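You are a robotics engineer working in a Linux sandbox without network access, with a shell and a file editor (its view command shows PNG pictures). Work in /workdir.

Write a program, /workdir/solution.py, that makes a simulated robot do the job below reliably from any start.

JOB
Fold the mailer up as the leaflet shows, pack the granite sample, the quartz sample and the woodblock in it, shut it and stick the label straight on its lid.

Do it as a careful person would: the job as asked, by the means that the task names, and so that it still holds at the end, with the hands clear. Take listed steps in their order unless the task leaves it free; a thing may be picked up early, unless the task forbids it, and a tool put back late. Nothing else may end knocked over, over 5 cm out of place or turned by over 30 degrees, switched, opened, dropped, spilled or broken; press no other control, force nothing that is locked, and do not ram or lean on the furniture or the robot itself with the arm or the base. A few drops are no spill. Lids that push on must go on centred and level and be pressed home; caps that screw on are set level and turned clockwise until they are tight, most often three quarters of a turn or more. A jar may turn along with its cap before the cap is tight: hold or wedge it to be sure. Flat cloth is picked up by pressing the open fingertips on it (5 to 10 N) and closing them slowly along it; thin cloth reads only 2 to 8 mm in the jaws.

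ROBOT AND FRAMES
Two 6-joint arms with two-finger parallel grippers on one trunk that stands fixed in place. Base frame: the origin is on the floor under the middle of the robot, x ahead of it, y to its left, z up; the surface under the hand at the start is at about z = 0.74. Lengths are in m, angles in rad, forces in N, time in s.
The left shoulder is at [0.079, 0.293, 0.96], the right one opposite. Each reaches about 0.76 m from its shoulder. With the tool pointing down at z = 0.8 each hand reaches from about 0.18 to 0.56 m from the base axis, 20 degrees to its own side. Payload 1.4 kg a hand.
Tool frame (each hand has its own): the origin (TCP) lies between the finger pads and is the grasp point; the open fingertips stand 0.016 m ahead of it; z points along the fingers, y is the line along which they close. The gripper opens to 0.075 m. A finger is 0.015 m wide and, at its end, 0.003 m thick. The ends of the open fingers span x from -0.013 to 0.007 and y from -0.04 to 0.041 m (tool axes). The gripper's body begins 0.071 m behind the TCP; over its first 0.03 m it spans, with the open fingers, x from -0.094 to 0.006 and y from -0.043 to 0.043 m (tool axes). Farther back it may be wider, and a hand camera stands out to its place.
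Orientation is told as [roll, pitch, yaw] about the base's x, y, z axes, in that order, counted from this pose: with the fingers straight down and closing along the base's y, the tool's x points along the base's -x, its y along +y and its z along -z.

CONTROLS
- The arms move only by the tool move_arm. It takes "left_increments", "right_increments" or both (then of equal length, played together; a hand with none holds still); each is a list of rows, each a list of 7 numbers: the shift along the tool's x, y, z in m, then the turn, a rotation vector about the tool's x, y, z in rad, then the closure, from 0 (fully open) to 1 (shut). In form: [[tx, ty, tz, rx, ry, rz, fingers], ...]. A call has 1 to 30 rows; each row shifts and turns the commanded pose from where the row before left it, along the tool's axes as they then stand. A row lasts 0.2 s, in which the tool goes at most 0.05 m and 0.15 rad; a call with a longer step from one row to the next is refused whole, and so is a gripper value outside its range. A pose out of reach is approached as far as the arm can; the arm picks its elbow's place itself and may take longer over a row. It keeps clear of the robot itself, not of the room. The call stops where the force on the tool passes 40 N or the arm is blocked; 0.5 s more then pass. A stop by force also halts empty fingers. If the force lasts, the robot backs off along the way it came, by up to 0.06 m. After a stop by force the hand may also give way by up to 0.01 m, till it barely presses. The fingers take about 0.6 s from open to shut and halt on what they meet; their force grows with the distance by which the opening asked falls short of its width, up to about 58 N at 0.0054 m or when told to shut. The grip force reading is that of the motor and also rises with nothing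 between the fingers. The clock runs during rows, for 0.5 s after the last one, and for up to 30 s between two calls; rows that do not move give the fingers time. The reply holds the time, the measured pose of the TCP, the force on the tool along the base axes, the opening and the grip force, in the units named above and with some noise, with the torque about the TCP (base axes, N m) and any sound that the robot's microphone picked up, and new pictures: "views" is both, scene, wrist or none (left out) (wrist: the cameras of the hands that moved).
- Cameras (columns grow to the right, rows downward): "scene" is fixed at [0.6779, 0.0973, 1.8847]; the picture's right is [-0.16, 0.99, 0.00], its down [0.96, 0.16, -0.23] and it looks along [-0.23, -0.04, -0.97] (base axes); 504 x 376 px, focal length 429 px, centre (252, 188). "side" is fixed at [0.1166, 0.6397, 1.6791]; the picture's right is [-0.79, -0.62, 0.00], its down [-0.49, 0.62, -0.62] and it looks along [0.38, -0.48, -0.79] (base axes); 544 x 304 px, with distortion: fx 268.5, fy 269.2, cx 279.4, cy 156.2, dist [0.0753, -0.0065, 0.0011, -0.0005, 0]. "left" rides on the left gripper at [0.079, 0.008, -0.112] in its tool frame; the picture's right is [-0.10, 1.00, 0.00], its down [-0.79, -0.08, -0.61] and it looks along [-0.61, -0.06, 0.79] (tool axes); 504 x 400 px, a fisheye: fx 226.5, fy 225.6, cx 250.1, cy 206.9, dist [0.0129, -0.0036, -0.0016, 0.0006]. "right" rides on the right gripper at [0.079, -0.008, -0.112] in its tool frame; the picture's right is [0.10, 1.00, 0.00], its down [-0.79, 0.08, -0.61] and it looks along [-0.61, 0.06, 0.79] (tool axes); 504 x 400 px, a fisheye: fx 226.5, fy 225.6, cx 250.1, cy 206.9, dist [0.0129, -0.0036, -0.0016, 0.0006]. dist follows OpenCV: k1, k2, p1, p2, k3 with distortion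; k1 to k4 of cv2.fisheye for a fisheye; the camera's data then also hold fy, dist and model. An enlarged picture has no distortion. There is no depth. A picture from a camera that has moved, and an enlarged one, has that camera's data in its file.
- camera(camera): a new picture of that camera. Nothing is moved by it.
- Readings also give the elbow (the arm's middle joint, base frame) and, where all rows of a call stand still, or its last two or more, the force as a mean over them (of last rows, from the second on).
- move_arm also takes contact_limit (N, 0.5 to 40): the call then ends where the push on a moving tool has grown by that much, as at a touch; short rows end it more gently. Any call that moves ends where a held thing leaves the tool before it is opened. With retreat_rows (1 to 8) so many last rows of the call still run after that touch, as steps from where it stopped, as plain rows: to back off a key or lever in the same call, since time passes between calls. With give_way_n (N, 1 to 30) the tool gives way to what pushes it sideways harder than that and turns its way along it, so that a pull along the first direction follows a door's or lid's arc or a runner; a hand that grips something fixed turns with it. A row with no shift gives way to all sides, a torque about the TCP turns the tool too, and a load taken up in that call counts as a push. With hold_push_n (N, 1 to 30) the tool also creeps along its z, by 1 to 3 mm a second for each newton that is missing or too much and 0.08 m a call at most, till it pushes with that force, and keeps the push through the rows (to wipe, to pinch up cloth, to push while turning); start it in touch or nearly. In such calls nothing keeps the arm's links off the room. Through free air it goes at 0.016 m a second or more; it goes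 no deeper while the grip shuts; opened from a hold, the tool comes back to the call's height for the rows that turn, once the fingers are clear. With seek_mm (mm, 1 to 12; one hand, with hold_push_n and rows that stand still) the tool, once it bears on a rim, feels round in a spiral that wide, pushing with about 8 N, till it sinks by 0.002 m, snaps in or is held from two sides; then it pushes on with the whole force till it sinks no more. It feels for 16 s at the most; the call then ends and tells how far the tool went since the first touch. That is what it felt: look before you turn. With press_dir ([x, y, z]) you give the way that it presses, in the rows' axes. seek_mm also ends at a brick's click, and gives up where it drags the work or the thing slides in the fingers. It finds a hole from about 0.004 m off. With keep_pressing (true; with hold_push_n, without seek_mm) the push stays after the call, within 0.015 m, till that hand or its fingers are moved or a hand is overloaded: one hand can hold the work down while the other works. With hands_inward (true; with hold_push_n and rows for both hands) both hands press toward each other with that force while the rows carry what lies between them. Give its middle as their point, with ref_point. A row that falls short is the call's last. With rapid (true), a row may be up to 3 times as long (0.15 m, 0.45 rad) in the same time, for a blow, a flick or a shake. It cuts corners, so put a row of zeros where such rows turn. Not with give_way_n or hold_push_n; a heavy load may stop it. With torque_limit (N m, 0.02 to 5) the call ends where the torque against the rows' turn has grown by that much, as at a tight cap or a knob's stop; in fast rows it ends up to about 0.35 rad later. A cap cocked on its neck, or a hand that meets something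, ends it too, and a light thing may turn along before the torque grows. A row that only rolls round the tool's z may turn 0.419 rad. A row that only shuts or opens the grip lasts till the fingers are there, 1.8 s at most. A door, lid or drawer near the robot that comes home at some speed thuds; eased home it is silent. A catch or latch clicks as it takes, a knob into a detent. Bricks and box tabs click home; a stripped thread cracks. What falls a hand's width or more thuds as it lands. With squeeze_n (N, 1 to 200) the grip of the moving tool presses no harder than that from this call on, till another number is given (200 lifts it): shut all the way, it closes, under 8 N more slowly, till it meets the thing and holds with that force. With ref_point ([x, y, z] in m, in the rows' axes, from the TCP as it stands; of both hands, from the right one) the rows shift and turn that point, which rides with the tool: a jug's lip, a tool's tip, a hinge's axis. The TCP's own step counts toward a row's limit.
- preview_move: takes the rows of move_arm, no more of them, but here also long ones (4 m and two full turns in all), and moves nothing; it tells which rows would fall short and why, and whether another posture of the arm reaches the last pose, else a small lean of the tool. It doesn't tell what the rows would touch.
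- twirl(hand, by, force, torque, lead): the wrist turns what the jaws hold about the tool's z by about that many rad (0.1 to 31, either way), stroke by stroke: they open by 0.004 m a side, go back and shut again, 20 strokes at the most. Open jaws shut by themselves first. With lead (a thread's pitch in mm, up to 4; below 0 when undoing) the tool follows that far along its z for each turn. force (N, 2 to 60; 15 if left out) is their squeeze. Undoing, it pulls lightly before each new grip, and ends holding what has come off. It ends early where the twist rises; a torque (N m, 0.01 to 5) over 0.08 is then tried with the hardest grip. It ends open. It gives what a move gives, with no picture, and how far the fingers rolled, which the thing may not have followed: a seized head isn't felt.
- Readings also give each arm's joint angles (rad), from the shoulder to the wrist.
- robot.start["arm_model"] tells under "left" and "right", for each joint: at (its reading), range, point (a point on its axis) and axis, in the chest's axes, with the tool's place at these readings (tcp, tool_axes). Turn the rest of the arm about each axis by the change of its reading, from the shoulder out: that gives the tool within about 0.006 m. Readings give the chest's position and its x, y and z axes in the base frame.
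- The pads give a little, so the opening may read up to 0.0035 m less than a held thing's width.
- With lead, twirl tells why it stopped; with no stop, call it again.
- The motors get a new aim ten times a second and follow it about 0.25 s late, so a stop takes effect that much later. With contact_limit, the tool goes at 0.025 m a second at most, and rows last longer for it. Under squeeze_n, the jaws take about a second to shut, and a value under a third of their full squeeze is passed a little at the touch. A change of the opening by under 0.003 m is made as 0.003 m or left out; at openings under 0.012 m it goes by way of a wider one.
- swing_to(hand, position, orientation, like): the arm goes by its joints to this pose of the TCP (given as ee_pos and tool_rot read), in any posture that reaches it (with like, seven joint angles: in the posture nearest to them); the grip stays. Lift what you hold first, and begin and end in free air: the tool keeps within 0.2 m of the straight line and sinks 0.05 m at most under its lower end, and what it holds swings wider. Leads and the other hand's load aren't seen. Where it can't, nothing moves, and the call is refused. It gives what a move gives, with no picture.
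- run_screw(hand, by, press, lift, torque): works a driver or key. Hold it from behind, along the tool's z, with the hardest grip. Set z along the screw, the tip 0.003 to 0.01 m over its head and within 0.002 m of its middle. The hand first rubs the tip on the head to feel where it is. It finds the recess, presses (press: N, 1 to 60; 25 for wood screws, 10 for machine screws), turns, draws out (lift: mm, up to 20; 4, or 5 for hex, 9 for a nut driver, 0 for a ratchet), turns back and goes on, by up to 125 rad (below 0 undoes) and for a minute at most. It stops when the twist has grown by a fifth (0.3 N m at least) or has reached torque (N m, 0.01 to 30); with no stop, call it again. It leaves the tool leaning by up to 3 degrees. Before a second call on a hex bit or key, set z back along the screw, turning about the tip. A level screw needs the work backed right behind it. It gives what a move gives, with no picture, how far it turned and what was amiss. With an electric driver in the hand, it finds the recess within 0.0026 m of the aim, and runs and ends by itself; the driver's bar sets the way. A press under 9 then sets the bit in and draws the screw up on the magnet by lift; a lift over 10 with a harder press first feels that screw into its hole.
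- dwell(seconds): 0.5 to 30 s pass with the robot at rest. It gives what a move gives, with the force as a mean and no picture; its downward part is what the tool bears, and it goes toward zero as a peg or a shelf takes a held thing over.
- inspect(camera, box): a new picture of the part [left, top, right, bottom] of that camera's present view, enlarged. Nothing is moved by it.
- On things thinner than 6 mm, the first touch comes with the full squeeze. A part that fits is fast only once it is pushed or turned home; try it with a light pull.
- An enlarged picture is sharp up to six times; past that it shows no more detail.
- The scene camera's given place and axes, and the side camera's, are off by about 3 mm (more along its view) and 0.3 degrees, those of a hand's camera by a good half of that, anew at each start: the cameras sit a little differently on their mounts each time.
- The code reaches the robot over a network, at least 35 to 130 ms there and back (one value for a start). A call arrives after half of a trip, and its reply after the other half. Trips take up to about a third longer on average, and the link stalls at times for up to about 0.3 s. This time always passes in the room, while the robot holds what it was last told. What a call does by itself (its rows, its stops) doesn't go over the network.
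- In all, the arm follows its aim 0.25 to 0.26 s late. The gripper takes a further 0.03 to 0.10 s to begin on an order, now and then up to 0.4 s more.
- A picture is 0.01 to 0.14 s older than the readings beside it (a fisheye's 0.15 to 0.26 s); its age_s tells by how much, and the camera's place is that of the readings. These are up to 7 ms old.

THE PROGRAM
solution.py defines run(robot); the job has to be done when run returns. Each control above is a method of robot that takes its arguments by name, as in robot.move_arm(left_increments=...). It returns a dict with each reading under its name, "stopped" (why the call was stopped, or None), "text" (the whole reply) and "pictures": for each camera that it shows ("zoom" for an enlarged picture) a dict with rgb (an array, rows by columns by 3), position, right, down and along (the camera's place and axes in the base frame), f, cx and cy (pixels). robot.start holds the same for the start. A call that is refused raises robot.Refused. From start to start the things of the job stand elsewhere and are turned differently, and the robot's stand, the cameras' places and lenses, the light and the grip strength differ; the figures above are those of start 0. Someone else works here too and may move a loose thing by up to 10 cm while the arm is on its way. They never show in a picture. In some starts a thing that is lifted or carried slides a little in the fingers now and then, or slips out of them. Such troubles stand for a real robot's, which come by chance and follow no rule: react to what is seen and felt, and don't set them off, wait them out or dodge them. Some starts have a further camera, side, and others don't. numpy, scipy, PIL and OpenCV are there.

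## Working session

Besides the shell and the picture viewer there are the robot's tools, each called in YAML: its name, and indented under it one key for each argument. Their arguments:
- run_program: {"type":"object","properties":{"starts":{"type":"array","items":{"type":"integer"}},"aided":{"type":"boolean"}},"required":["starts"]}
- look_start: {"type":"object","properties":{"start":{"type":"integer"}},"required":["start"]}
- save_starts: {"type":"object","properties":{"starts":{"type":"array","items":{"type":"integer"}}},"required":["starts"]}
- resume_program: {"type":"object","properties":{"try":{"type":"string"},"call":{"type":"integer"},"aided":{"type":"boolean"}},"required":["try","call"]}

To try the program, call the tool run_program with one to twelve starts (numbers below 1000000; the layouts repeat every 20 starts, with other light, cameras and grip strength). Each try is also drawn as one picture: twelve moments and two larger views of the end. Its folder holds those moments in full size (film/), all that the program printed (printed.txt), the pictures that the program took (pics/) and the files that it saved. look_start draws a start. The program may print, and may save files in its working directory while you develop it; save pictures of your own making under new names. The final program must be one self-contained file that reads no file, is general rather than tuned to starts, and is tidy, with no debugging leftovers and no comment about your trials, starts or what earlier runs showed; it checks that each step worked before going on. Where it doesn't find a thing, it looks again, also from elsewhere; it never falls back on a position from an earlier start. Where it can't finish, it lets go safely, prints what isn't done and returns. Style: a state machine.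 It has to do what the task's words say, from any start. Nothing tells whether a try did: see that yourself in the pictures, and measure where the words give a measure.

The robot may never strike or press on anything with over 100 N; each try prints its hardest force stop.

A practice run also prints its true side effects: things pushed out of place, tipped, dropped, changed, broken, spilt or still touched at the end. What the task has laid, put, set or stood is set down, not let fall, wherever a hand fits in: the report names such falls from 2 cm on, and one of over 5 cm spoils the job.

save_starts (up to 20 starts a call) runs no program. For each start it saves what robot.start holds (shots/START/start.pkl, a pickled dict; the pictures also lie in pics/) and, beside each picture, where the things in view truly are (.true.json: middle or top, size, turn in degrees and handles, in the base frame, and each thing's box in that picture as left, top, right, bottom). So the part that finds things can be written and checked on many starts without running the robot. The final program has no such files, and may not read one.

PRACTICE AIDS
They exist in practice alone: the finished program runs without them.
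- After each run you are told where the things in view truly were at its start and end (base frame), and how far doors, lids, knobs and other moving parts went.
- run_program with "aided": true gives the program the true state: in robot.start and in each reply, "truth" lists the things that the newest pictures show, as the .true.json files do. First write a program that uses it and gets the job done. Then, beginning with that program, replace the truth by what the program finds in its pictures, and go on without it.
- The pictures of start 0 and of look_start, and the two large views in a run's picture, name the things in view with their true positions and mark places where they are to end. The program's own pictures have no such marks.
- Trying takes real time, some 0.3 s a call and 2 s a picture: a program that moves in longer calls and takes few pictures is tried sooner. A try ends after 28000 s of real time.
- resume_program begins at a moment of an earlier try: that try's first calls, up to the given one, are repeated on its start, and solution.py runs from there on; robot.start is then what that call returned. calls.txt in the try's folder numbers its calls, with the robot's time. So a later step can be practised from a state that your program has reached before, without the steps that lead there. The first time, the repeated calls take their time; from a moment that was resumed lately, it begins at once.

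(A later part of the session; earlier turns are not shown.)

```bash
cd /workdir; ls; wc -l src/*.py dev.py; cat src/h_fold.py
```

```text
dev.py
exp
old
over.py
pics
runs
shots
solution.py
src
start0
tools
view
   111 src/a_kin.py
    55 src/b_cam.py
   132 src/c_model.py
   155 src/d_track.py
   150 src/d_u_things.py
   356 src/e_rig.py
   172 src/g_work.py
   327 src/g_x_arrange.py
   457 src/h_fold.py
    85 src/i_pack.py
   205 src/j_lid.py
   127 src/k_label.py
    53 src/l_run.py
   150 dev.py
  2535 total


FRONT_HOLD = (-52, 28, -26)
FRONT_WALL = Flap((80, -59, 1.5), (0, -1, 0), 63)
FRONT_POSES = [(92, 2, -19), (90, 35, -18)]
ROLL_V = -12


def leaning(lean):
    """The hand across a side's wall, leaning outward so that the inner fingertip is the higher one."""
    return rot(EX, math.radians(lean)) @ tool(0, 28)


def straddling(u, z, height, inward, down):
    """The waypoint with the inner fingertip at (u, z) and the outer one at a height on the upright side's outer face."""
    across, rise = 104.8 - u, z - height
    return dict(at=(u, ROLL_V, z), pad=1, gap=math.hypot(across, rise), tool=leaning(math.degrees(math.atan2(rise, across))),
                push=(-inward, 0, -down), rows=3)


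class Folding(Arranging):
    """The states that make a tray of the blank."""

    def hold(self, u, v, push, pose):
        """The helper presses the floor down with its shut fingertips."""
        z = CARD + 6 * cos_sin(pose[1])[1]
        self.work(helper=land(u, v, z, push, over=self.aim_of(OTHER[self.hand])[2], tool=pose, gap=0, pad=0))
        self.note("hold")

    def pry(self, flap, inward, onward, top, pose=None, spin=0.0):
        """Lifts a flat panel's edge by the friction of an open finger's pad, far enough for a crease to keep some.

        With `spin` the hand, held as `pose`, turns along by that share of the panel's angle."""
        reach, outside = flap.length, flap.at(0, flap.length + 11)
        way = [dict(at=(*outside[:2], 14)), dict(at=(*outside[:2], -1), pace=4), dict(push=(0, 0, -4), rows=2),
               dict(at=flap.at(0, reach + 5, 1.5), push=(0, 0, -2), rows=2),
               dict(at=flap.at(0, reach, 1.5), push=flap.push(0, 4, -2), rows=3),
               dict(push=flap.push(0, inward, -2), rows=3)]
        for a in sweep(0, top, 3)[1:]:
            way.append(dict(at=flap.at(a, reach - 6 * spin * (a / top) ** 2) - (0, 0, 1.5),
                            push=flap.push(a, inward, onward * min(1, 0.3 + a / 13))))
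            if spin:
                way[-1]["tool"] = rot(EX, -math.radians(spin * a)) @ tool(*pose)
        self.work(way, rest=2)
        self.note("pried")
        self.work([dict(push=(0, 0, 0), rows=2), dict(at=flap.at(top, reach + 14), rows=2)], rest=2)

    def catch(self, flap, angle, poses, depth, need, inward, top=50, gap=26):
        """Takes a free edge onto the pad of an open finger, `depth` above its tip, and lifts it from `angle` to `top`.

        The hand goes from the first of its two poses toward the second; `need` is the push that the crease takes."""
        reach, under = flap.length, hand_up(poses[0]) * depth
        edge, beside = flap.at(angle, reach), flap.at(0, reach + 9)
        gaps = self.arms[self.hand].aim["gap"] / MM, gap
        way = [dict(at=(*beside[:2], max(edge[2] - under[2], 0) + 22), tool=poses[0]),
               dict(at=(*beside[:2], edge[2] - under[2]), pace=4),
               dict(at=edge - under, push=flap.push(angle, min(inward, 2), 0), pace=5), dict(rows=2)]
        for a in sweep(angle, max(angle, top), 5)[1:]:
            share = min(1, (a - angle) / 15)
            way.append(dict(at=flap.at(a, reach) - under, push=flap.push(a, max(min(inward, 2), share * inward), share * need),
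                            tool=blend(a, (30, 90), poses), gap=np.interp(a, (20, 60), gaps)))
        self.work(way)
        self.note("caught")

    def lay_over(self, flap, poses, radius, need, last, gap=26):
        """Pushes a caught panel over to `last` with the fingertip, and lets it come back."""
        self.work([dict(at=flap.at(a, radius, 1.5), push=flap.push(a, 0, 1.2 * need), tool=blend(a, (30, 90), poses), gap=gap)
                   for a in sweep(60, last, 9)], rest=2)
        self.note("folded")
        self.let_back(flap, radius, last)

    def let_back(self, flap, radius, angle):
        way = [dict(at=flap.at(a, radius, 1.5), push=(0, 0, 0), gap=np.interp(a, (80, 120), (45, 26))) for a in sweep(angle, 70, 16)]
        self.work(way + [dict(at=(*flap.at(70, radius)[:2], flap.length + 32))], rest=2)

    def front_overhangs(self):
        return self.mailer.at(80, -122, 0)[0] < self.edge - 0.003

    def start_front(self):
        """The front wall is too stiff to be pried up. Its ear is not, and lets a pad slide in as far as the wall's corner."""
        ear, spot, pose = "right front ear", (10, -5), (106, 2, -26)
        self.hand, self.in_work = "right", ("front", ear)
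        if self.front_overhangs() or self.angle("front") > 25:
            return "front_wall"
        self.work([dict(at=(166, -80, 100), tool=(-18, 8, 8), pad=-1, gap=40)], [dict(at=(*spot, 100), tool=FRONT_HOLD, gap=0, pad=0)])
        self.work([dict(at=(166, -80, 50))], [dict(at=(*spot, 40))], rest=2)
        self.observe(self.hand)
        if self.angle("front") > 6:
            self.work([dict(at=(166, -80, 100))])
            return "front_wall"
        self.hold(*spot, 19, FRONT_HOLD)
        for push, enough in ((4, 16 if self.attempt else 8), (5, 8)):
            if self.angle(ear) < enough:
                self.pry(Flap((99.8, -80, 1.5), (1, 0, 0), 55.2), push, 0.9, 36 + 4 * self.attempt)
                self.observe(self.hand, {ear: (12, 0, 25)})
        self.require(ear, 7)
        self.work([dict(at=(160, -100, 70)), dict(at=(124, -133, 45), tool=pose, pad=1, gap=70)], rest=2)
        self.observe(self.hand, {ear: self.angle(ear)})
        self.work([dict(at=(124, -129, 14), tool=pose), dict(at=(124, -129, -1), pace=4), dict(push=(0, 0, -2), rows=2),
                   dict(push=(0, 0, -0.5))], [dict(push=(1.5, -3, -19))], rest=1)
        z = self.place_of(self.hand)[2] - 1.5 * min(self.attempt, 2)
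        self.work([dict(at=(124, -118, z), tool=pose, push=(0, 2.5, 0), pace=3), dict(rows=2)]
                  + [dict(at=(u, -118, z + 0.5), push=(-0.6 * n, n, 0.35 * n), pace=4) for u, n in ((116, 3), (108, 4.2), (100, 5.5))], rest=2)
        self.note("zipped")
        wall, under = Flap((self.place_of(self.hand)[0], -59, 1.5), (0, -1, 0), 63), hand_up((92, 2, -26)) * 6
        self.work([dict(at=wall.at(a, 63) - under, push=wall.push(a, 4.5, min(3.5, a / 4)) - (2, 0, 0), rows=1 + (a < 8))
                   for a in sweep(7, 42, 5)], rest=1)
        self.note("lifted")
        self.work([dict(at=wall.at(20, 63) - under, push=(0, 0, 0), rows=4), dict(at=wall.at(20, 76) - under, rows=2),
                   dict(at=(80, -133, 40), tool=FRONT_POSES[0], gap=75)], [dict(rows=4)] + self.lift_off("left", 40), rest=2)
        self.observe(self.hand, {"front": (15, 0), ear: self.angle(ear)})
        self.require("front", 5)
        return "front_wall"

    def catch_front(self):
        """The helper holds the floor down out of the wall's way, and the front wall is taken from below."""
        spot = 37, 30
        over = [dict(at=(*spot, np.clip(self.aim_of("left")[2], 40, 100)), tool=FRONT_HOLD, gap=0, pad=0)]
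        if self.aim_of("right")[2] < 60:
            self.work(helper=over)
        else:
            self.work([dict(at=(80, -133, 100), tool=FRONT_POSES[0], pad=1, gap=75)], over)
            self.work([dict(at=(80, -133, 40 + self.angle("front") / 2))], [dict(at=(*spot, 40))], rest=2)
            self.observe(self.hand)
        self.hold(*spot, 19, FRONT_HOLD)
        self.work(helper=[dict(push=(0, -3, -19), rows=2)])
        depth = 15 if self.front_overhangs() else min(15, FRONT_WALL.at(self.angle("front"), 63)[2] - 3)
        self.catch(FRONT_WALL, self.angle("front"), FRONT_POSES, depth, 3.5, 4.1, gap=75)

    def front_wall(self):
        """The front wall is bent well over and held there, so that it stands by itself.

        Its ear jams against the side panel on the way and lifts the floor; so the floor is held lightly then,
        and the wall is pushed harder until the ear gives."""
        def finger(a, force, radius=49):
            return dict(at=wall.at(a, radius, 1.5), push=wall.push(a, 0, force), tool=blend(a, (30, 90), FRONT_POSES),
                        gap=np.interp(a, (60, 90), (75, 26)))

        def braced(force, weight=10):
            return [dict(push=(0, -0.7 * force, -weight), rows=2)]

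        self.hand, self.in_work = "right", ("front",)
        wall, aim, force = FRONT_WALL, 96, 4.5
        self.catch_front()
        self.work([finger(a, force) for a in sweep(60, aim, 9)], rest=2)
        for _ in range(12):
            _, v, z = self.place_of(self.hand) - wall.crease
            reached = math.degrees(math.atan2(z, -v))
            if reached > 122:
                break
            aim, force = reached + 10, np.clip(force + 0.15 * (aim - reached), 4.5, 10)
            self.work([dict(finger(aim, force), rows=2)], braced(force), rest=2)
            self.note("forced %.1f" % force)
        self.work([finger(a, 7.5, 52) for a in sweep(132, 148, 6)], braced(2, 15), rest=2)
        self.rig.wait(15)
        self.note("folded")
        self.let_back(wall, 52, 148)
        self.observe(self.hand, {"front": (88, 55, 15), "right front ear": (-8, 10)})
        self.work(helper=self.lift_off("left"))
        self.require("front", 72)
        return "ears"

    def ears(self):
        """Folds the two ears of one side."""
        self.hand = "right" if self.mailer.angles["right back ear"] < 65 else "left"
        self.work([dict(at=(150, -70, 100), tool=(-30, 25, 10), gap=0, pad=0)],
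                  [dict(at=(-60, 25, 110), tool=(-95, 38, 0), gap=0, pad=0)], rest=2)
        self.observe(self.hand, {"front": self.angle("front")})
        self.hold(-60, 25, 18, (-95, 38, 0))
        for part, fold in (("front ear", self.front_ear), ("back ear", self.back_ear)):
            self.in_work = (f"{self.hand} {part}",)
            if self.angle(part) < 65:
                fold()
                self.require(*self.in_work, 65)
        self.work(self.lift_off(self.hand), self.lift_off(OTHER[self.hand]))
        return "ears" if self.hand == "right" else "straighten"

    def front_ear(self):
        """The shut fingertips swing the ear round, low down so that the soft wall is hardly pushed."""
        name, wall = self.hand + " front ear", Flap((99.8, -59, 1.5), (0, -1, 0), 63)
        angle = self.mailer.angles["front"]
        flap = Flap(wall.at(angle, 17), (1, 0, 0), 55, wall.along(angle + 90))

        def finger(a, behind=3.5):
            return dict(at=flap.at(a, 42, behind), tool=blend(a, (0, 156), [(-62, 20, 12), (58, 20, 24)]))

        first = finger(0, 21)
        way = [dict(first, at=first["at"] + (0, 0, 70)), first]
        self.work(way + [dict(finger(a), push=flap.push(a, 0, 1.3)) for a in sweep(0, 156, 12)], rest=3)
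        self.note("ear folded")
        if np.linalg.norm(self.place_of(self.hand) - self.aim_of(self.hand)) > 25:
            raise Trouble(f"the {name} has jammed")
        way = [dict(finger(a), push=(0, 0, 0)) for a in sweep(156, 65, 24)]
        self.work(way + [dict(at=finger(65)["at"] + (10, 0, 75))], rest=2)
        self.observe(self.hand, {name: (82, 30), "front": angle})

    def back_ear(self):
        name, flap = self.hand + " back ear", Flap((99.8, 85, 1.5), (1, 0, 0), 55.2)
        self.work([dict(at=(166, 85, 90), tool=(-15, 17, 8), pad=-1, gap=50), dict(at=(166, 85, 50))], rest=2)
        self.observe(self.hand)
        for inward in (4, 6):
            if self.angle(name) < 7:
                self.pry(flap, inward, 0.9, 42)
                self.observe(self.hand, {name: (16, 0)})
        self.require(name, 7)
        poses = [(0, 27, 20), (0, 27, 8)]
        self.catch(flap, self.angle(name), poses, min(15, flap.at(self.angle(name), 55)[2] - 3), 0.9, 2.5)
        self.lay_over(flap, poses, 44, 0.9, 158)
        self.observe(self.hand, {name: (84, 45, 16)})

    def sides(self):
        """Bends one side half way up."""
        self.hand = "right" if self.mailer.angles["right outer"] < 28 else "left"
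        self.in_work = outer, top = self.hand + " outer", self.hand + " top"
        flap, pose = Flap((103.3, 0, 1.5), (1, 0, 0), 131.2), (-18, 8, 8)

        def bend():
            return self.angle("top") + self.angle("inner")

        def edge():
            return self.side_point(self.angle("outer"), bend(), 68) - flap.crease

        self.work([dict(at=(245, 0, 140), tool=pose, pad=-1, gap=70)], [dict(at=(-50, 8, 140), tool=(-35, 20, -8), gap=0, pad=0)])
        self.work([dict(at=(245, 0, 50 + edge()[2]))], rest=2)
        self.observe(self.hand)
        self.hold(-50, 8, 16, (-35, 20, -8))
        for inward in (5, 6):
            if edge()[2] < 6:
                self.pry(flap, inward, 0.75, 42, pose, 0.8)
                self.observe(self.hand, {outer: 4, top: (18, 0)})
        u, _, z = edge()
        if z < 6:
            raise Trouble(f"the {self.hand} side does not come up")
        flap, poses = Flap(flap.crease, flap.out, math.hypot(u, z) - 1), [(0, 24, 25), (0, 24, 14)]
        self.catch(flap, math.degrees(math.atan2(z, u)), poses, min(28, z - 1.5), 0.7, np.interp(bend(), (8, 28), (2.2, 0.9)), gap=34)
        self.lay_over(flap, poses, flap.length - 20, 0.7, 102 + bend() / 2, gap=34)
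        self.observe(self.hand, {outer: (45, 5), top: self.angle("top")})
        self.work(helper=self.lift_off(OTHER[self.hand], 140))
        self.require(outer, 28)
        return "sides" if self.hand == "right" else "to_last_place"

    @staticmethod
    def side_point(outer, bend, radius, behind=0.0, v=0.0):
        """A place on a side's inner wall, for the outer wall's angle and the bend at its top."""
        crease = Flap((103.3, v, 1.5), (1, 0, 0), 63).at(outer, 63)
        strip = Flap(crease, (1, 0, 0), 6.9).at(outer + min(bend, 90), 6.9)
        return Flap(strip, (1, 0, 0), 61.3).at(outer + bend, radius - 6.9, behind)

    def nudge_front(self):
        """The work on the ears and sides leaves the front wall leaning out; it is held upright for a while."""
        self.hand, self.in_work = "left", ("front",)
        self.work([dict(at=(60, -92, 110), tool=(35, 20, 0), gap=0, pad=0)], [dict(at=(-50, 8, 120), tool=(-35, 20, -8), gap=0, pad=0)], rest=2)
        self.observe(self.hand, {"front": self.angle("front")})
        self.hold(-50, 8, 12, (-35, 20, -8))
        self.work([dict(at=(60, -92, 45)), dict(at=(60, -70, 45), push=(0, 1.2, 0), pace=4)], rest=2)
        self.note("nudged")
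        self.rig.wait(10)
        self.work([dict(at=(60, -90, 45), push=(0, 0, 0), pace=4), dict(at=(60, -90, 110))], self.lift_off("right", 130), rest=2)
        self.observe(self.hand, {"front": 86})
        return "back_wall"

    def back_wall(self):
        """The back wall is cranked up by its ear, which may turn but not slide in the jaws, and is kept there."""
        if self.seated("left"):
            return "second_side"
        self.hand, self.in_work = "right", ("back",)
        wall, start = Flap((99.8, 59, 1.5), (0, 1, 0), 63), np.clip(self.angle("back"), 0, 90)

        def grip(angle, force=0.0):
            tilt, splay = np.interp(angle, (0, 85), (14, 45)), np.interp(angle, (0, 25, 60, 90), (7, 12, 12, 2))
            lean = splay * cos_sin(angle)[0] / cos_sin(tilt)[0]
            pose = splay * cos_sin(angle)[1] - lean * cos_sin(tilt)[1], tilt, lean
            return dict(at=wall.at(angle, 45, -44) - 5 * hand_up(pose) + (0.75 * splay, 0, 0), tool=pose,
                        push=wall.push(angle + 44, 0, force))

        first = grip(start)
        self.work([dict(first, at=first["at"] + (0, -20, 70), gap=34, pad=0)],
                  [dict(at=(45, -15, 130), tool=(-10, 24, -26), gap=0, pad=0)], rest=2)
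        self.observe(self.hand, {"right back ear": self.mailer.angles["right back ear"]})
        self.hold(45, -15, 20, (-10, 24, -26))
        self.work([dict(first, pace=12)])
        for squeeze in (2, 7, 12):
            self.work([dict(gap=0, rows=5)], rest=2, squeeze_n=squeeze)
            self.note("gripped %d" % squeeze)
            if self.arms[self.hand].squeeze > 7.5:
                break
        self.require_grip(self.hand, "the back wall's ear")
        force, marks = 6.5, (start, *(a for a in (30, 55, 75) if a > start), 92, 92, 92)
        for begin, end in zip(marks, marks[1:]):
            way = [grip(a, force) for a in sweep(begin, end, 5)]
            self.rig.move(self.ways(way, [dict(push=(0, -0.7 * point["push"][1], -20)) for point in way]), rest=1)
            self.note("cranked")
            lag = (way[-1]["at"] - self.place_of(self.hand)) @ wall.along(end + 134)
            if end > 90 and lag < 5:
                break
            force = min(force + 0.2 * lag, 12)
        else:
            raise Trouble("the back wall does not stand up")
        self.work([dict(push=(0, 0, -10), rows=4)], [dict(push=(0, 0, -20), rows=4)], rest=2)
        self.work([dict(rows=3)], squeeze_n=200)
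        self.note("pressed")
        self.require_grip(self.hand, "the back wall's ear")
        self.mailer = self.mailer.folded({"back": 90})
        self.work(helper=[dict(push=(0, 0, 0)), dict(at=(25, -28, 70)), dict(at=(-30, -50, 140))])
        self.note("held", ("right", "left", "side"))
        return "first_side"

    def roll(self):
        """Stands a side up and rolls its inner wall in, until the tabs click into the floor's slots."""
        outer = self.hand + " outer"
        self.work([dict(at=(190, ROLL_V, 150), tool=(14, 28, 0), pad=1, gap=24)], rest=2)
        self.observe(self.hand, {outer: self.angle("outer"), "back": (90, 45, 22)})
        self.require("back", 80)
        self.in_work = (outer, self.hand + " top", "back") if self.hand == "left" else (outer, self.hand + " top")
        self.clicks_before.setdefault(self.hand, self.rig.clicks)
        for _ in range(4):
            bend = self.angle("top") + self.angle("inner")
            if bend < 85:
                self.stand_open_side(bend)
                self.tip_inner_wall(bend)
            else:
                self.stand_rolled_side()
            self.crease_top()
            self.roll_in()
            self.seat()
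            if not self.seated(self.hand):
                self.size_up_side()
                if self.angle("outer") > 75:
                    self.press_side()
            if self.seated(self.hand):
                return self.heed_clicks()
        raise Trouble(f"the {self.hand} side's tabs do not click home")

    def stand_open_side(self, bend):
        """The back of the inner finger pushes a side upright by its inner wall."""
        first = self.angle("outer")
        beside = self.side_point(first, bend, 71)[0] + 24
        way = [dict(at=(beside, ROLL_V, 150)), dict(at=(beside, ROLL_V, self.side_point(first, bend, 46)[2]))]
        way += [dict(at=self.side_point(a, bend, 52, 5, ROLL_V), push=(-1, 0, 0), gap=np.interp(a, (55, 85), (24, 70)))
                for a in sweep(first, 90, 8)]
        self.work(way, rest=1)
        self.note("stood")

    def tip_inner_wall(self, start):
        """The fingertip slides down the inner wall toward its crease and tips it in, while the other sinks outside."""
        end, way = max(start + 15, 64), []
        for bend in sweep(start, end, 5):
            radius, (c, s) = np.interp(bend, (start, start + 15), (52, 28)), cos_sin(bend)
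            force = np.interp(radius, (28, 58), (3.2, 1.6))
            way.append(dict(at=self.side_point(90, bend, radius, 3, ROLL_V), tool=leaning(np.interp(bend, (start, end), (0, 40))),
                            push=(-force * c, 0, -force * s - 1.2 * (bend > start)), rows=2))
        self.work(way)
        self.note("tipped")

    def stand_rolled_side(self):
        """The outer finger pushes a side that has sprung open upright, while the inner one passes over it."""
        wall, first = Flap((103.3, ROLL_V, 1.5), (1, 0, 0), 63), min(self.angle("outer"), 85)
        beside = wall.at(first, 63)[0] + 16
        way = [dict(at=(beside, ROLL_V, 100), tool=leaning(40), pad=-1, gap=60),
               dict(at=(beside, ROLL_V, wall.at(first, 50)[2]), pace=10), dict(rows=3)]
        self.work(way + [dict(at=wall.at(a, 50, 1.5), push=wall.push(a, 0, 2)) for a in sweep(first, 90, 8)], rest=2)
        self.note("stood again")

    def crease_top(self):
        """The tabs only go home if the crease at the outer wall's top has lost its spring. So one fingertip keeps
        the wall upright and the other presses the inner wall down close to that crease for a while."""
        self.work([dict(straddling(85, 73, 50, 2.5, 3), rows=6)], rest=1)
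        self.note("embraced")
        self.work([dict(straddling(87, 62.5, 44, 2.5, 7), rows=5)], rest=1)
        self.note("creasing")
        self.rig.wait(8)
        self.note("creased")

    def roll_in(self):
        """The inner fingertip folds the inner wall down and draws it toward the outer one."""
        self.work([straddling(*point) for point in ((76, 61, 44, 2, 4), (72, 50, 40, 2, 4))])
        self.note("rolling")
        self.work([straddling(*point) for point in ((72, 38, 33, 1.5, 3.5), (78, 26, 25, 1, 3), (86, 22, 22, 0.5, 2))]
                  + [dict(at=(98, ROLL_V, 22), pad=0, gap=16, push=(0, 0, 0), rows=2)], rest=1)
        self.note("rolled")

    def seat(self):
        """The jaws pinch the double wall and slide down it, which takes the tabs to their slots and pushes them in."""
        arm = self.arms[self.hand]
        for squeeze in (13, 11, 14, 12, 16):
            self.work([dict(at=(99, ROLL_V, 24), gap=13, push=(0, 0, 0), rows=2), dict(rows=1)])
            self.work([dict(gap=0, rows=6)], rest=1, squeeze_n=squeeze)
            self.note("pinched %d" % squeeze)
            if arm.width < 0.006:
                break
            push, pinched = min(2 * arm.squeeze + 2, 27), self.place_of(self.hand)[2]
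            self.work([dict(at=(99, ROLL_V, pinched - 2), push=(0, 0, -push), rows=8)], rest=3)
            self.note("slid down %d" % push)
            if not self.seated(self.hand) and self.place_of(self.hand)[2] > pinched - 9:
                self.work([dict(push=(0, 0, -push - np.clip(33 + arm.push[2], 0, 11)), rows=5)], rest=3)
                self.note("slid on")
            self.work([dict(at=(99, ROLL_V, self.place_of(self.hand)[2]), push=(0, 0, 0), rows=4), dict(rows=2), dict(gap=13, rows=3)])
            if self.seated(self.hand):
                break
        self.work([dict(gap=30, rows=2), dict(at=(self.place_of(self.hand)[0], -20, 88))], rest=2, squeeze_n=200)

    def size_up_side(self):
        """Sees how far a side that has not clicked home has sprung open."""
        outer, top, inner = (f"{self.hand} {part}" for part in ("outer", "top", "inner"))
        self.mailer = self.mailer.folded({top: 60, self.hand + " front ear": 89, self.hand + " back ear": 89})
        standing = self.glance({outer: (90, 52, 15), inner: (100, 70)})[outer]
        self.mailer = self.mailer.folded({outer: standing, top: 38, inner: 82})
        self.note("let go %.0f" % standing)

    def press_side(self):
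        """The shut fingertips press a standing side home from above."""
        self.press_on(self.hand, (self.aim_of(self.hand)[0] - 4.5, -14, 69), 5, (100, 0, -20))
        for push in (15, 22):
            if not self.seated(self.hand) and self.place_of(self.hand)[2] > 61:
                self.work([dict(push=(0, 0, -push), rows=3)], rest=2)
                self.note("pressed %d" % push)
        self.work(self.lift_off(self.hand, 100))

    def seated(self, hand):
        return self.rig.clicks > self.clicks_before.get(hand, math.inf)

    def heed_clicks(self):
        """A side whose tabs have clicked home stands square, and keeps the ears and the walls so."""
        for hand in filter(self.seated, SIDE):
            square = ["front", "back", *(f"{hand} {part}" for part in ("front ear", "back ear", "outer", "top", "inner"))]
            self.mailer = self.mailer.folded(dict.fromkeys(square, 89.5))
            self.in_work = tuple(name for name in self.in_work if name not in square)

    def first_side(self):
        self.hand = "left"
        self.roll()
        self.work(self.lift_off("left", 120), [dict(push=(0, 0, 0), rows=2)])
        self.work(helper=[dict(gap=34, rows=3), dict(at=(-99.8, -30, 150))])
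        self.note("released", ("right", "side"))
        return "second_side"

    def steady(self):
        """The helper takes hold of the front wall and bears down on it, unless it does so already."""
        helper = OTHER[self.hand]
        if not self.pressing(helper):
            self.work(helper=[dict(at=(-150, -59, 135), gap=40), dict(at=(-72, -59, 110), tool=(-90, 33, 0), pad=0)], rest=2)
            self.observe(helper)
            self.work(helper=[dict(at=(-66, -59, 85)), dict(at=(-64, -59, 48), pace=10), dict(gap=0, rows=4)], rest=2, squeeze_n=200)
            self.require_grip(helper, "the front wall")
            self.work(helper=[dict(push=(0, 0, -10), rows=2)], rest=1)
            self.note("hold")

    def let_go_of_front(self):
        return self.lift_off(OTHER[self.hand], 110, 36) + [dict(at=(-170, -59, 135))]

    def second_side(self):
        self.hand = "right"
        if not self.seated("right"):
            self.steady()
            self.roll()
            self.work(self.lift_off("right"), self.let_go_of_front(), rest=2)
        return "pack"
```

```bash
cd /workdir; cat src/j_lid.py; cat src/l_run.py
```

```text
COVER = Flap((0, 59, 64.5), (0, 0, 1), 114.4, (0, -1, 0))


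class Closing(Packing):
    """The states that bend the lid's flaps and shut it."""

    def twist_wing(self):
        """Pushed from behind, a wing takes the lid along; so it is gripped from above and twisted forward first."""
        flap = Flap(COVER.at(self.angle("lid"), 70) + (92, 0, 0), (1, 0, 0), 54.5, (0, -1, 0))

        def grip(angle, out=0.0):
            pose = 90 - angle, 40, 0
            return dict(at=flap.at(angle, 31) + out * hand_up(pose), tool=pose)

        start = self.angle("wing")
        self.work([dict(at=(200, 0, 180), tool=(60, 35, 0), gap=50, pad=0), grip(start, 55), dict(grip(start), pace=15),
                   dict(gap=0, rows=4)], rest=2, squeeze_n=200)
        self.note("gripped")
        self.require_grip(self.hand, "the wing")
        self.work([grip(a) for a in sweep(start, 105, 6)], rest=2)
        self.note("twisted", (self.hand, "side"))
        self.work([grip(a) for a in sweep(105, 57, 7)] + [dict(gap=30, rows=3), grip(57, 55)], rest=1)
        self.note("wing let go")
        self.mailer = self.mailer.folded({self.hand + " wing": 53})

    def push_wing(self):
        """The shut fingertips come from the side and swing the wing on until it nearly meets the lid."""
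        flap = Flap(COVER.at(self.angle("lid"), 55) + (92, 0, 0), (1, 0, 0), 54.5, (0, -1, 0))

        def finger(a, force=1.7):
            at = flap.at(a, 42, np.interp(a, (0, 70), (8, 3))) - (0, 4 * cos_sin(a)[0] * bool(force), 0)
            return dict(at=at, push=flap.push(a, 0, force),
                        tool=blend(a, (0, 60, 110, 165), [(0, 4, 60), (0, 12, 58), (0, 40, 45), (0, 58, 20)]))

        start = self.angle("wing") - 30
        first = finger(start, 0)
        self.work([dict(first, at=first["at"] + (60, -20, 25), gap=0, pad=0), dict(at=first["at"] + (40, 0, 0)), first])
        self.work([finger(a) for a in sweep(start + 20, 162, 9)], rest=2)
        self.note("wing")
        if np.linalg.norm(self.place_of(self.hand) - self.aim_of(self.hand)) > 14:
            raise Trouble(f"the {self.hand} wing does not bend over")
        self.rig.wait(8)
        self.work([finger(a, 0) for a in sweep(162, 75, 22)] + [dict(at=(150, -10, 135))], rest=2)
        self.note("wing bent", (self.hand, "side"))
        self.mailer = self.mailer.folded({self.hand + " wing": 95})

    def wings(self):
        """Bends one wing."""
        self.hand = "left" if self.mailer.angles["left wing"] < 80 else "right"
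        self.in_work = "lid", self.hand + " wing"
        self.steady()
        if self.angle("wing") < 38:
            self.twist_wing()
        self.push_wing()
        if self.hand == "right":
            return "tuck"
        self.work(helper=self.let_go_of_front())
        return "wings"

    @staticmethod
    def tuck_flap(lid, u=0.0):
        """The tuck flap for a lid shut by so many degrees; its angle counts from upright."""
        return Flap(COVER.at(lid, COVER.length) + (u, 0, 0), (0, 0, 1), 57.6, (0, -1, 0))

    def tuck(self):
        """The tuck flap is taken by its corner and cranked over."""
        self.hand, self.in_work = "right", ("lid", "tuck")
        if self.angle("tuck") > 35:
            return "shut"
        self.steady()
        leaning, start = self.angle("lid"), max(self.angle("tuck"), 0)

        def grip(angle, out=0.0, force=0.0):
            lid = np.interp(angle, (start, 40, 105), (leaning, 0, -27))
            pose = rot(EY, -math.radians(lid + angle)) @ tool(90, 48)
            at = self.tuck_flap(lid, 46).at(lid + angle, 32) - out * rot(EZ, math.pi / 2) @ pose[:, 2]
            return dict(at=at, tool=pose, push=(0, force * (1.2 - lid / 20), 0))

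        self.work([dict(at=(170, 20, 200), tool=(60, 45, 0)), dict(grip(start, 60), gap=70, pad=0), dict(grip(start), pace=15),
                   dict(gap=0, rows=4)], rest=2, squeeze_n=200)
        self.note("gripped", (self.hand, "side"))
        self.require_grip(self.hand, "the tuck flap")
        self.work([grip(a, force=1) for a in sweep(start, 105, 6)], rest=1)
        self.note("cranked", (self.hand, "side"))
        if np.linalg.norm(self.place_of(self.hand) - self.aim_of(self.hand)) > 28:
            raise Trouble("the tuck flap does not bend over")
        self.rig.wait(10)
        self.work([grip(a) for a in sweep(105, 60, 8)] + [dict(gap=30, rows=3), grip(60, 60)], rest=1)
        self.note("tuck bent", (self.hand, "side"))
        self.mailer = self.mailer.folded({"lid": -5, "tuck": 59})
        return "shut"

    @staticmethod
    def swung(angle):
        """The hand across the lid's edge, turned by so many degrees the way that the lid shuts."""
        return rot(EY, -math.radians(angle)) @ tool(90, 42)

    def on_tuck(self, lid, tuck, radius, force, swing=-4.0, gap=68):
        """The waypoint with one fingertip on the tuck flap and the other finger behind the lid."""
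        flap = self.tuck_flap(lid, 36)
        return dict(at=flap.at(lid + tuck, radius, 1.5) + (0, 0, 3), tool=self.swung(swing), gap=gap, pad=1,
                    push=flap.push(lid + tuck, 0, force), rows=3)

    def on_wedge(self, lid, closing):
        """The waypoint with the jaws square on the wedge that the lid and its bent tuck flap make."""
        return dict(at=self.tuck_flap(lid, 36).at(lid + 148, 34), tool=self.swung(max(lid - 30, -19)), gap=38, pad=0,
                    push=COVER.push(lid, 3, closing), rows=3)

    def lid_in_jaws(self):
        """How far the lid has come, by where the jaws that hold it are."""
        _, v, z = self.place_of(self.hand) - COVER.crease
        return math.degrees(math.atan2(-v, z)) - 12

    def give_up_lid(self, why):
        """Lets the lid come back and takes the hand out of its way."""
        self.work([dict(push=(0, 0, 0), gap=72, rows=3),
                   dict(at=(36, min(self.aim_of(self.hand)[1] + 20, 10), 240), tool=self.swung(0), pace=15)], squeeze_n=200)
        raise Trouble(why)

    def bend_tuck_in(self, lid, tuck):
        """The fingertip lands on the tuck flap and pushes it down; the lid gives way a little meanwhile."""
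        for radius in (43, 35):
            first, force = self.on_tuck(lid, tuck, radius, 0), 125 / radius
            above = dict(first, at=first["at"] + (0, 0, 22))
            self.work([above], rest=2)
            miss = (self.place_of(self.hand) - self.aim_of(self.hand)) * (0, 1, 0)
            self.note("over", (self.hand, "side"))
            way = [first, dict(first, push=(0, 0, -2)), self.on_tuck(lid + 6, tuck + 13, radius, 0.85 * force)]
            way += [self.on_tuck(lid + shut, bent, radius, force, gap=gap)
                    for shut, bent, gap in ((5, max(90, tuck + 25), 66), (4, 102, 64), (3, 114, 62))]
            self.work([dict(point, at=point["at"] - miss) for point in way], rest=2)
            bent = self.glance({"lid": (lid + 4, lid + 19), "tuck": (114, 85, 55)})["tuck"]
            self.note("pushed %.0f" % bent, (self.hand, "side"))
            if bent > 78 and self.place_of(self.hand)[2] > self.aim_of(self.hand)[2] - 8:
                return self.on_tuck(lid + 4, 116, radius + 2, force + 0.4, max(lid - 26, -19), 62)
            u, v, z = self.place_of(self.hand)
            self.work([dict(at=(u, v, z), push=(0, 0, 0), rows=2), dict(at=(u, above["at"][1] - 24, z), gap=75, pace=12),
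                       dict(at=above["at"] - (0, 24, 0), pace=12)])
        self.give_up_lid("the fingertip has slid off the tuck flap")

    def take_wedge(self, lid, tuck):
        """Bends the tuck flap in and grips it together with the lid."""
        self.work([self.bend_tuck_in(lid, tuck)], rest=1)
        self.note("swung", (self.hand, "side"))
        self.work([dict(self.on_wedge(lid + 6, 1), rows=6)], rest=2, squeeze_n=8)
        self.note("gripped %.0f" % self.lid_in_jaws(), (self.hand, "side"))

    def draw_lid_down(self, start):
        """The hand turns with the lid and draws it down until the tuck flap is inside, the harder the more it trails."""
        marks, extra = (*np.arange(start + 16, 57, 10), 62, 70, 72), 0.0
        for _ in range(2):
            for lid in marks:
                self.work([self.on_wedge(lid, np.interp(lid - start, (10, 35), (1.8, 2.8)) + extra)], rest=1)
                reached = self.lid_in_jaws()
                self.note("drawn %d to %.0f, %.1f" % (lid, reached, extra), (self.hand, "side") if 30 < lid <= 40 or lid in (62, 70) else None)
                if lid > 60 and reached > 66:
                    return
                if 35 < lid < 57 and self.arms[self.hand].width < 0.0395:
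                    if self.glance({"lid": (reached, start + 5), "tuck": (125, 90, 55)})["tuck"] < 78:
                        self.give_up_lid("the tuck flap has slipped out of the jaws")
                extra = np.clip(extra + 0.12 * (lid - reached - 2), -1, 2.5)
            self.work([self.on_wedge(a, 0) for a in (58, 46)], rest=2)
            marks, extra = (54, 62, 70, 72), min(extra, 1)
        self.give_up_lid("the tuck flap has come down on the front wall")

    def press_lid_home(self):
        """The finger behind the lid keeps it down while the other lets the tuck flap go, and then presses it home."""
        cover = Flap(COVER.crease + (36, 0, 0), COVER.out, COVER.length, COVER.up)
        self.work([dict(gap=self.arms[self.hand].width / MM + 2, push=cover.push(70, 0, 3.6), rows=2),
                   dict(at=cover.at(72, 78, 4.5), tool=self.swung(22), pad=-1, rows=3),
                   dict(at=cover.at(76, 88, 4.5), tool=self.swung(11), gap=50, push=(0, -1, -3.2), rows=3),
                   dict(at=cover.at(81, 93, 4.5), tool=(90, 36, 0), rows=3)], rest=1)
        self.note("opened", (self.hand, "side"))
        self.work([dict(at=cover.at(90, 95, 3), pace=5, push=(0, 0, -4)), dict(push=(0, 0, -8), rows=2)], rest=2)
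        self.note("pressed", (self.hand, "side"))
        if abs(self.place_of(self.hand)[2] - 68) > 7:
            self.give_up_lid("the lid does not go home")
        self.work(self.lift_off("right", 130) + [dict(at=(130, -50, 130), tool=(60, 25, 0))], rest=2, squeeze_n=200)

    def require_shut(self):
        """Wherever a lid that has sprung open might stand, the hand's camera has to see some of the table through it."""
        self.mailer = self.mailer.folded({"lid": 91, "tuck": 88})
        self.observe(self.hand)
        view = self.rig.look(self.hand)
        table, lid = min((gainsaying(view, self.mailer.folded({"lid": lid, "tuck": 56})), lid) for lid in range(20, 70, 5))
        self.note("shut %d %d" % (table, lid), ("side", "scene"))
        if table < gainsaying(view, self.mailer) + 35:
            self.mailer = self.mailer.folded({"lid": lid, "tuck": 56})
            raise Trouble("the lid has sprung open")

    def shut(self):
        """One hand keeps the tuck flap bent in while it brings the lid down."""
        self.hand, self.in_work = "right", ("lid", "tuck")
        self.work([dict(at=(130, -10, 235), tool=(70, 45, 0))], self.let_go_of_front() if self.pressing("left") else (), rest=2)
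        self.observe(self.hand, {"lid": (self.angle("lid"), 15, 30, 55), "tuck": 60})
        lid = self.angle("lid")
        if lid > 45:
            raise Trouble("the lid hangs too low for its flap to be tucked in")
        self.take_wedge(lid, self.angle("tuck"))
        self.draw_lid_down(lid)
        self.press_lid_home()
        self.require_shut()
        return "take_label"


ATTEMPTS = 4
FALL_BACK = {"calibrate": "survey", "clear": "plan", "to_middle": "plan", "front_wall": "start_front",
             "first_side": "back_wall", "lay_label": "take_label"}


class Job(Labelling):
    """The state machine. Each state is a method that returns the next one's name, or raises Trouble."""

    def run(self, state="survey"):
        failures = Counter()
        while state:
            self.attempt = failures[state]
            try:
                state = self.step(state)
            except Trouble as trouble:
                failures[state] += 1
                print(f"{state}: {trouble}")
                self.recover()
                if failures[state] == ATTEMPTS:
                    print(f"Not done: the job stops at the step {state}.")
                    return
                state = FALL_BACK.get(state, state)

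    def step(self, state):
        following = getattr(self, state)()
        self.in_work = self.doubtful = ()
        return following

    def recover(self):
        """Lets go, takes the hands away and looks at what has become of the mailer."""
        for _ in range(ATTEMPTS):
            try:
                self.rig.move({hand: [dict(push=NO_PUSH, rows=3), dict(gap=min(arm.width + 0.012, OPEN), rows=2),
                                      dict(gap=OPEN if arm.width > 0.0008 else 0.012, rows=4)]
                               for hand, arm in self.arms.items()}, squeeze_n=200)
                self.rig.move({hand: [dict(at=np.r_[arm.tip[:2], max(arm.tip[2], TABLE + 0.14)], pace=0.012)]
                               for hand, arm in self.arms.items()})
                self.park(*SIDE)
                self.heed_clicks()
                self.doubtful = self.in_work
                if self.mailer:
                    self.observe()
                if self.station and self.angle("back") < 10 and misplacement(self.mailer, self.station) > 2:
                    self.place(self.station)
                return
            except Trouble as trouble:
                print(f"letting go: {trouble}")


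def run(robot):
    Job(robot).run()
```

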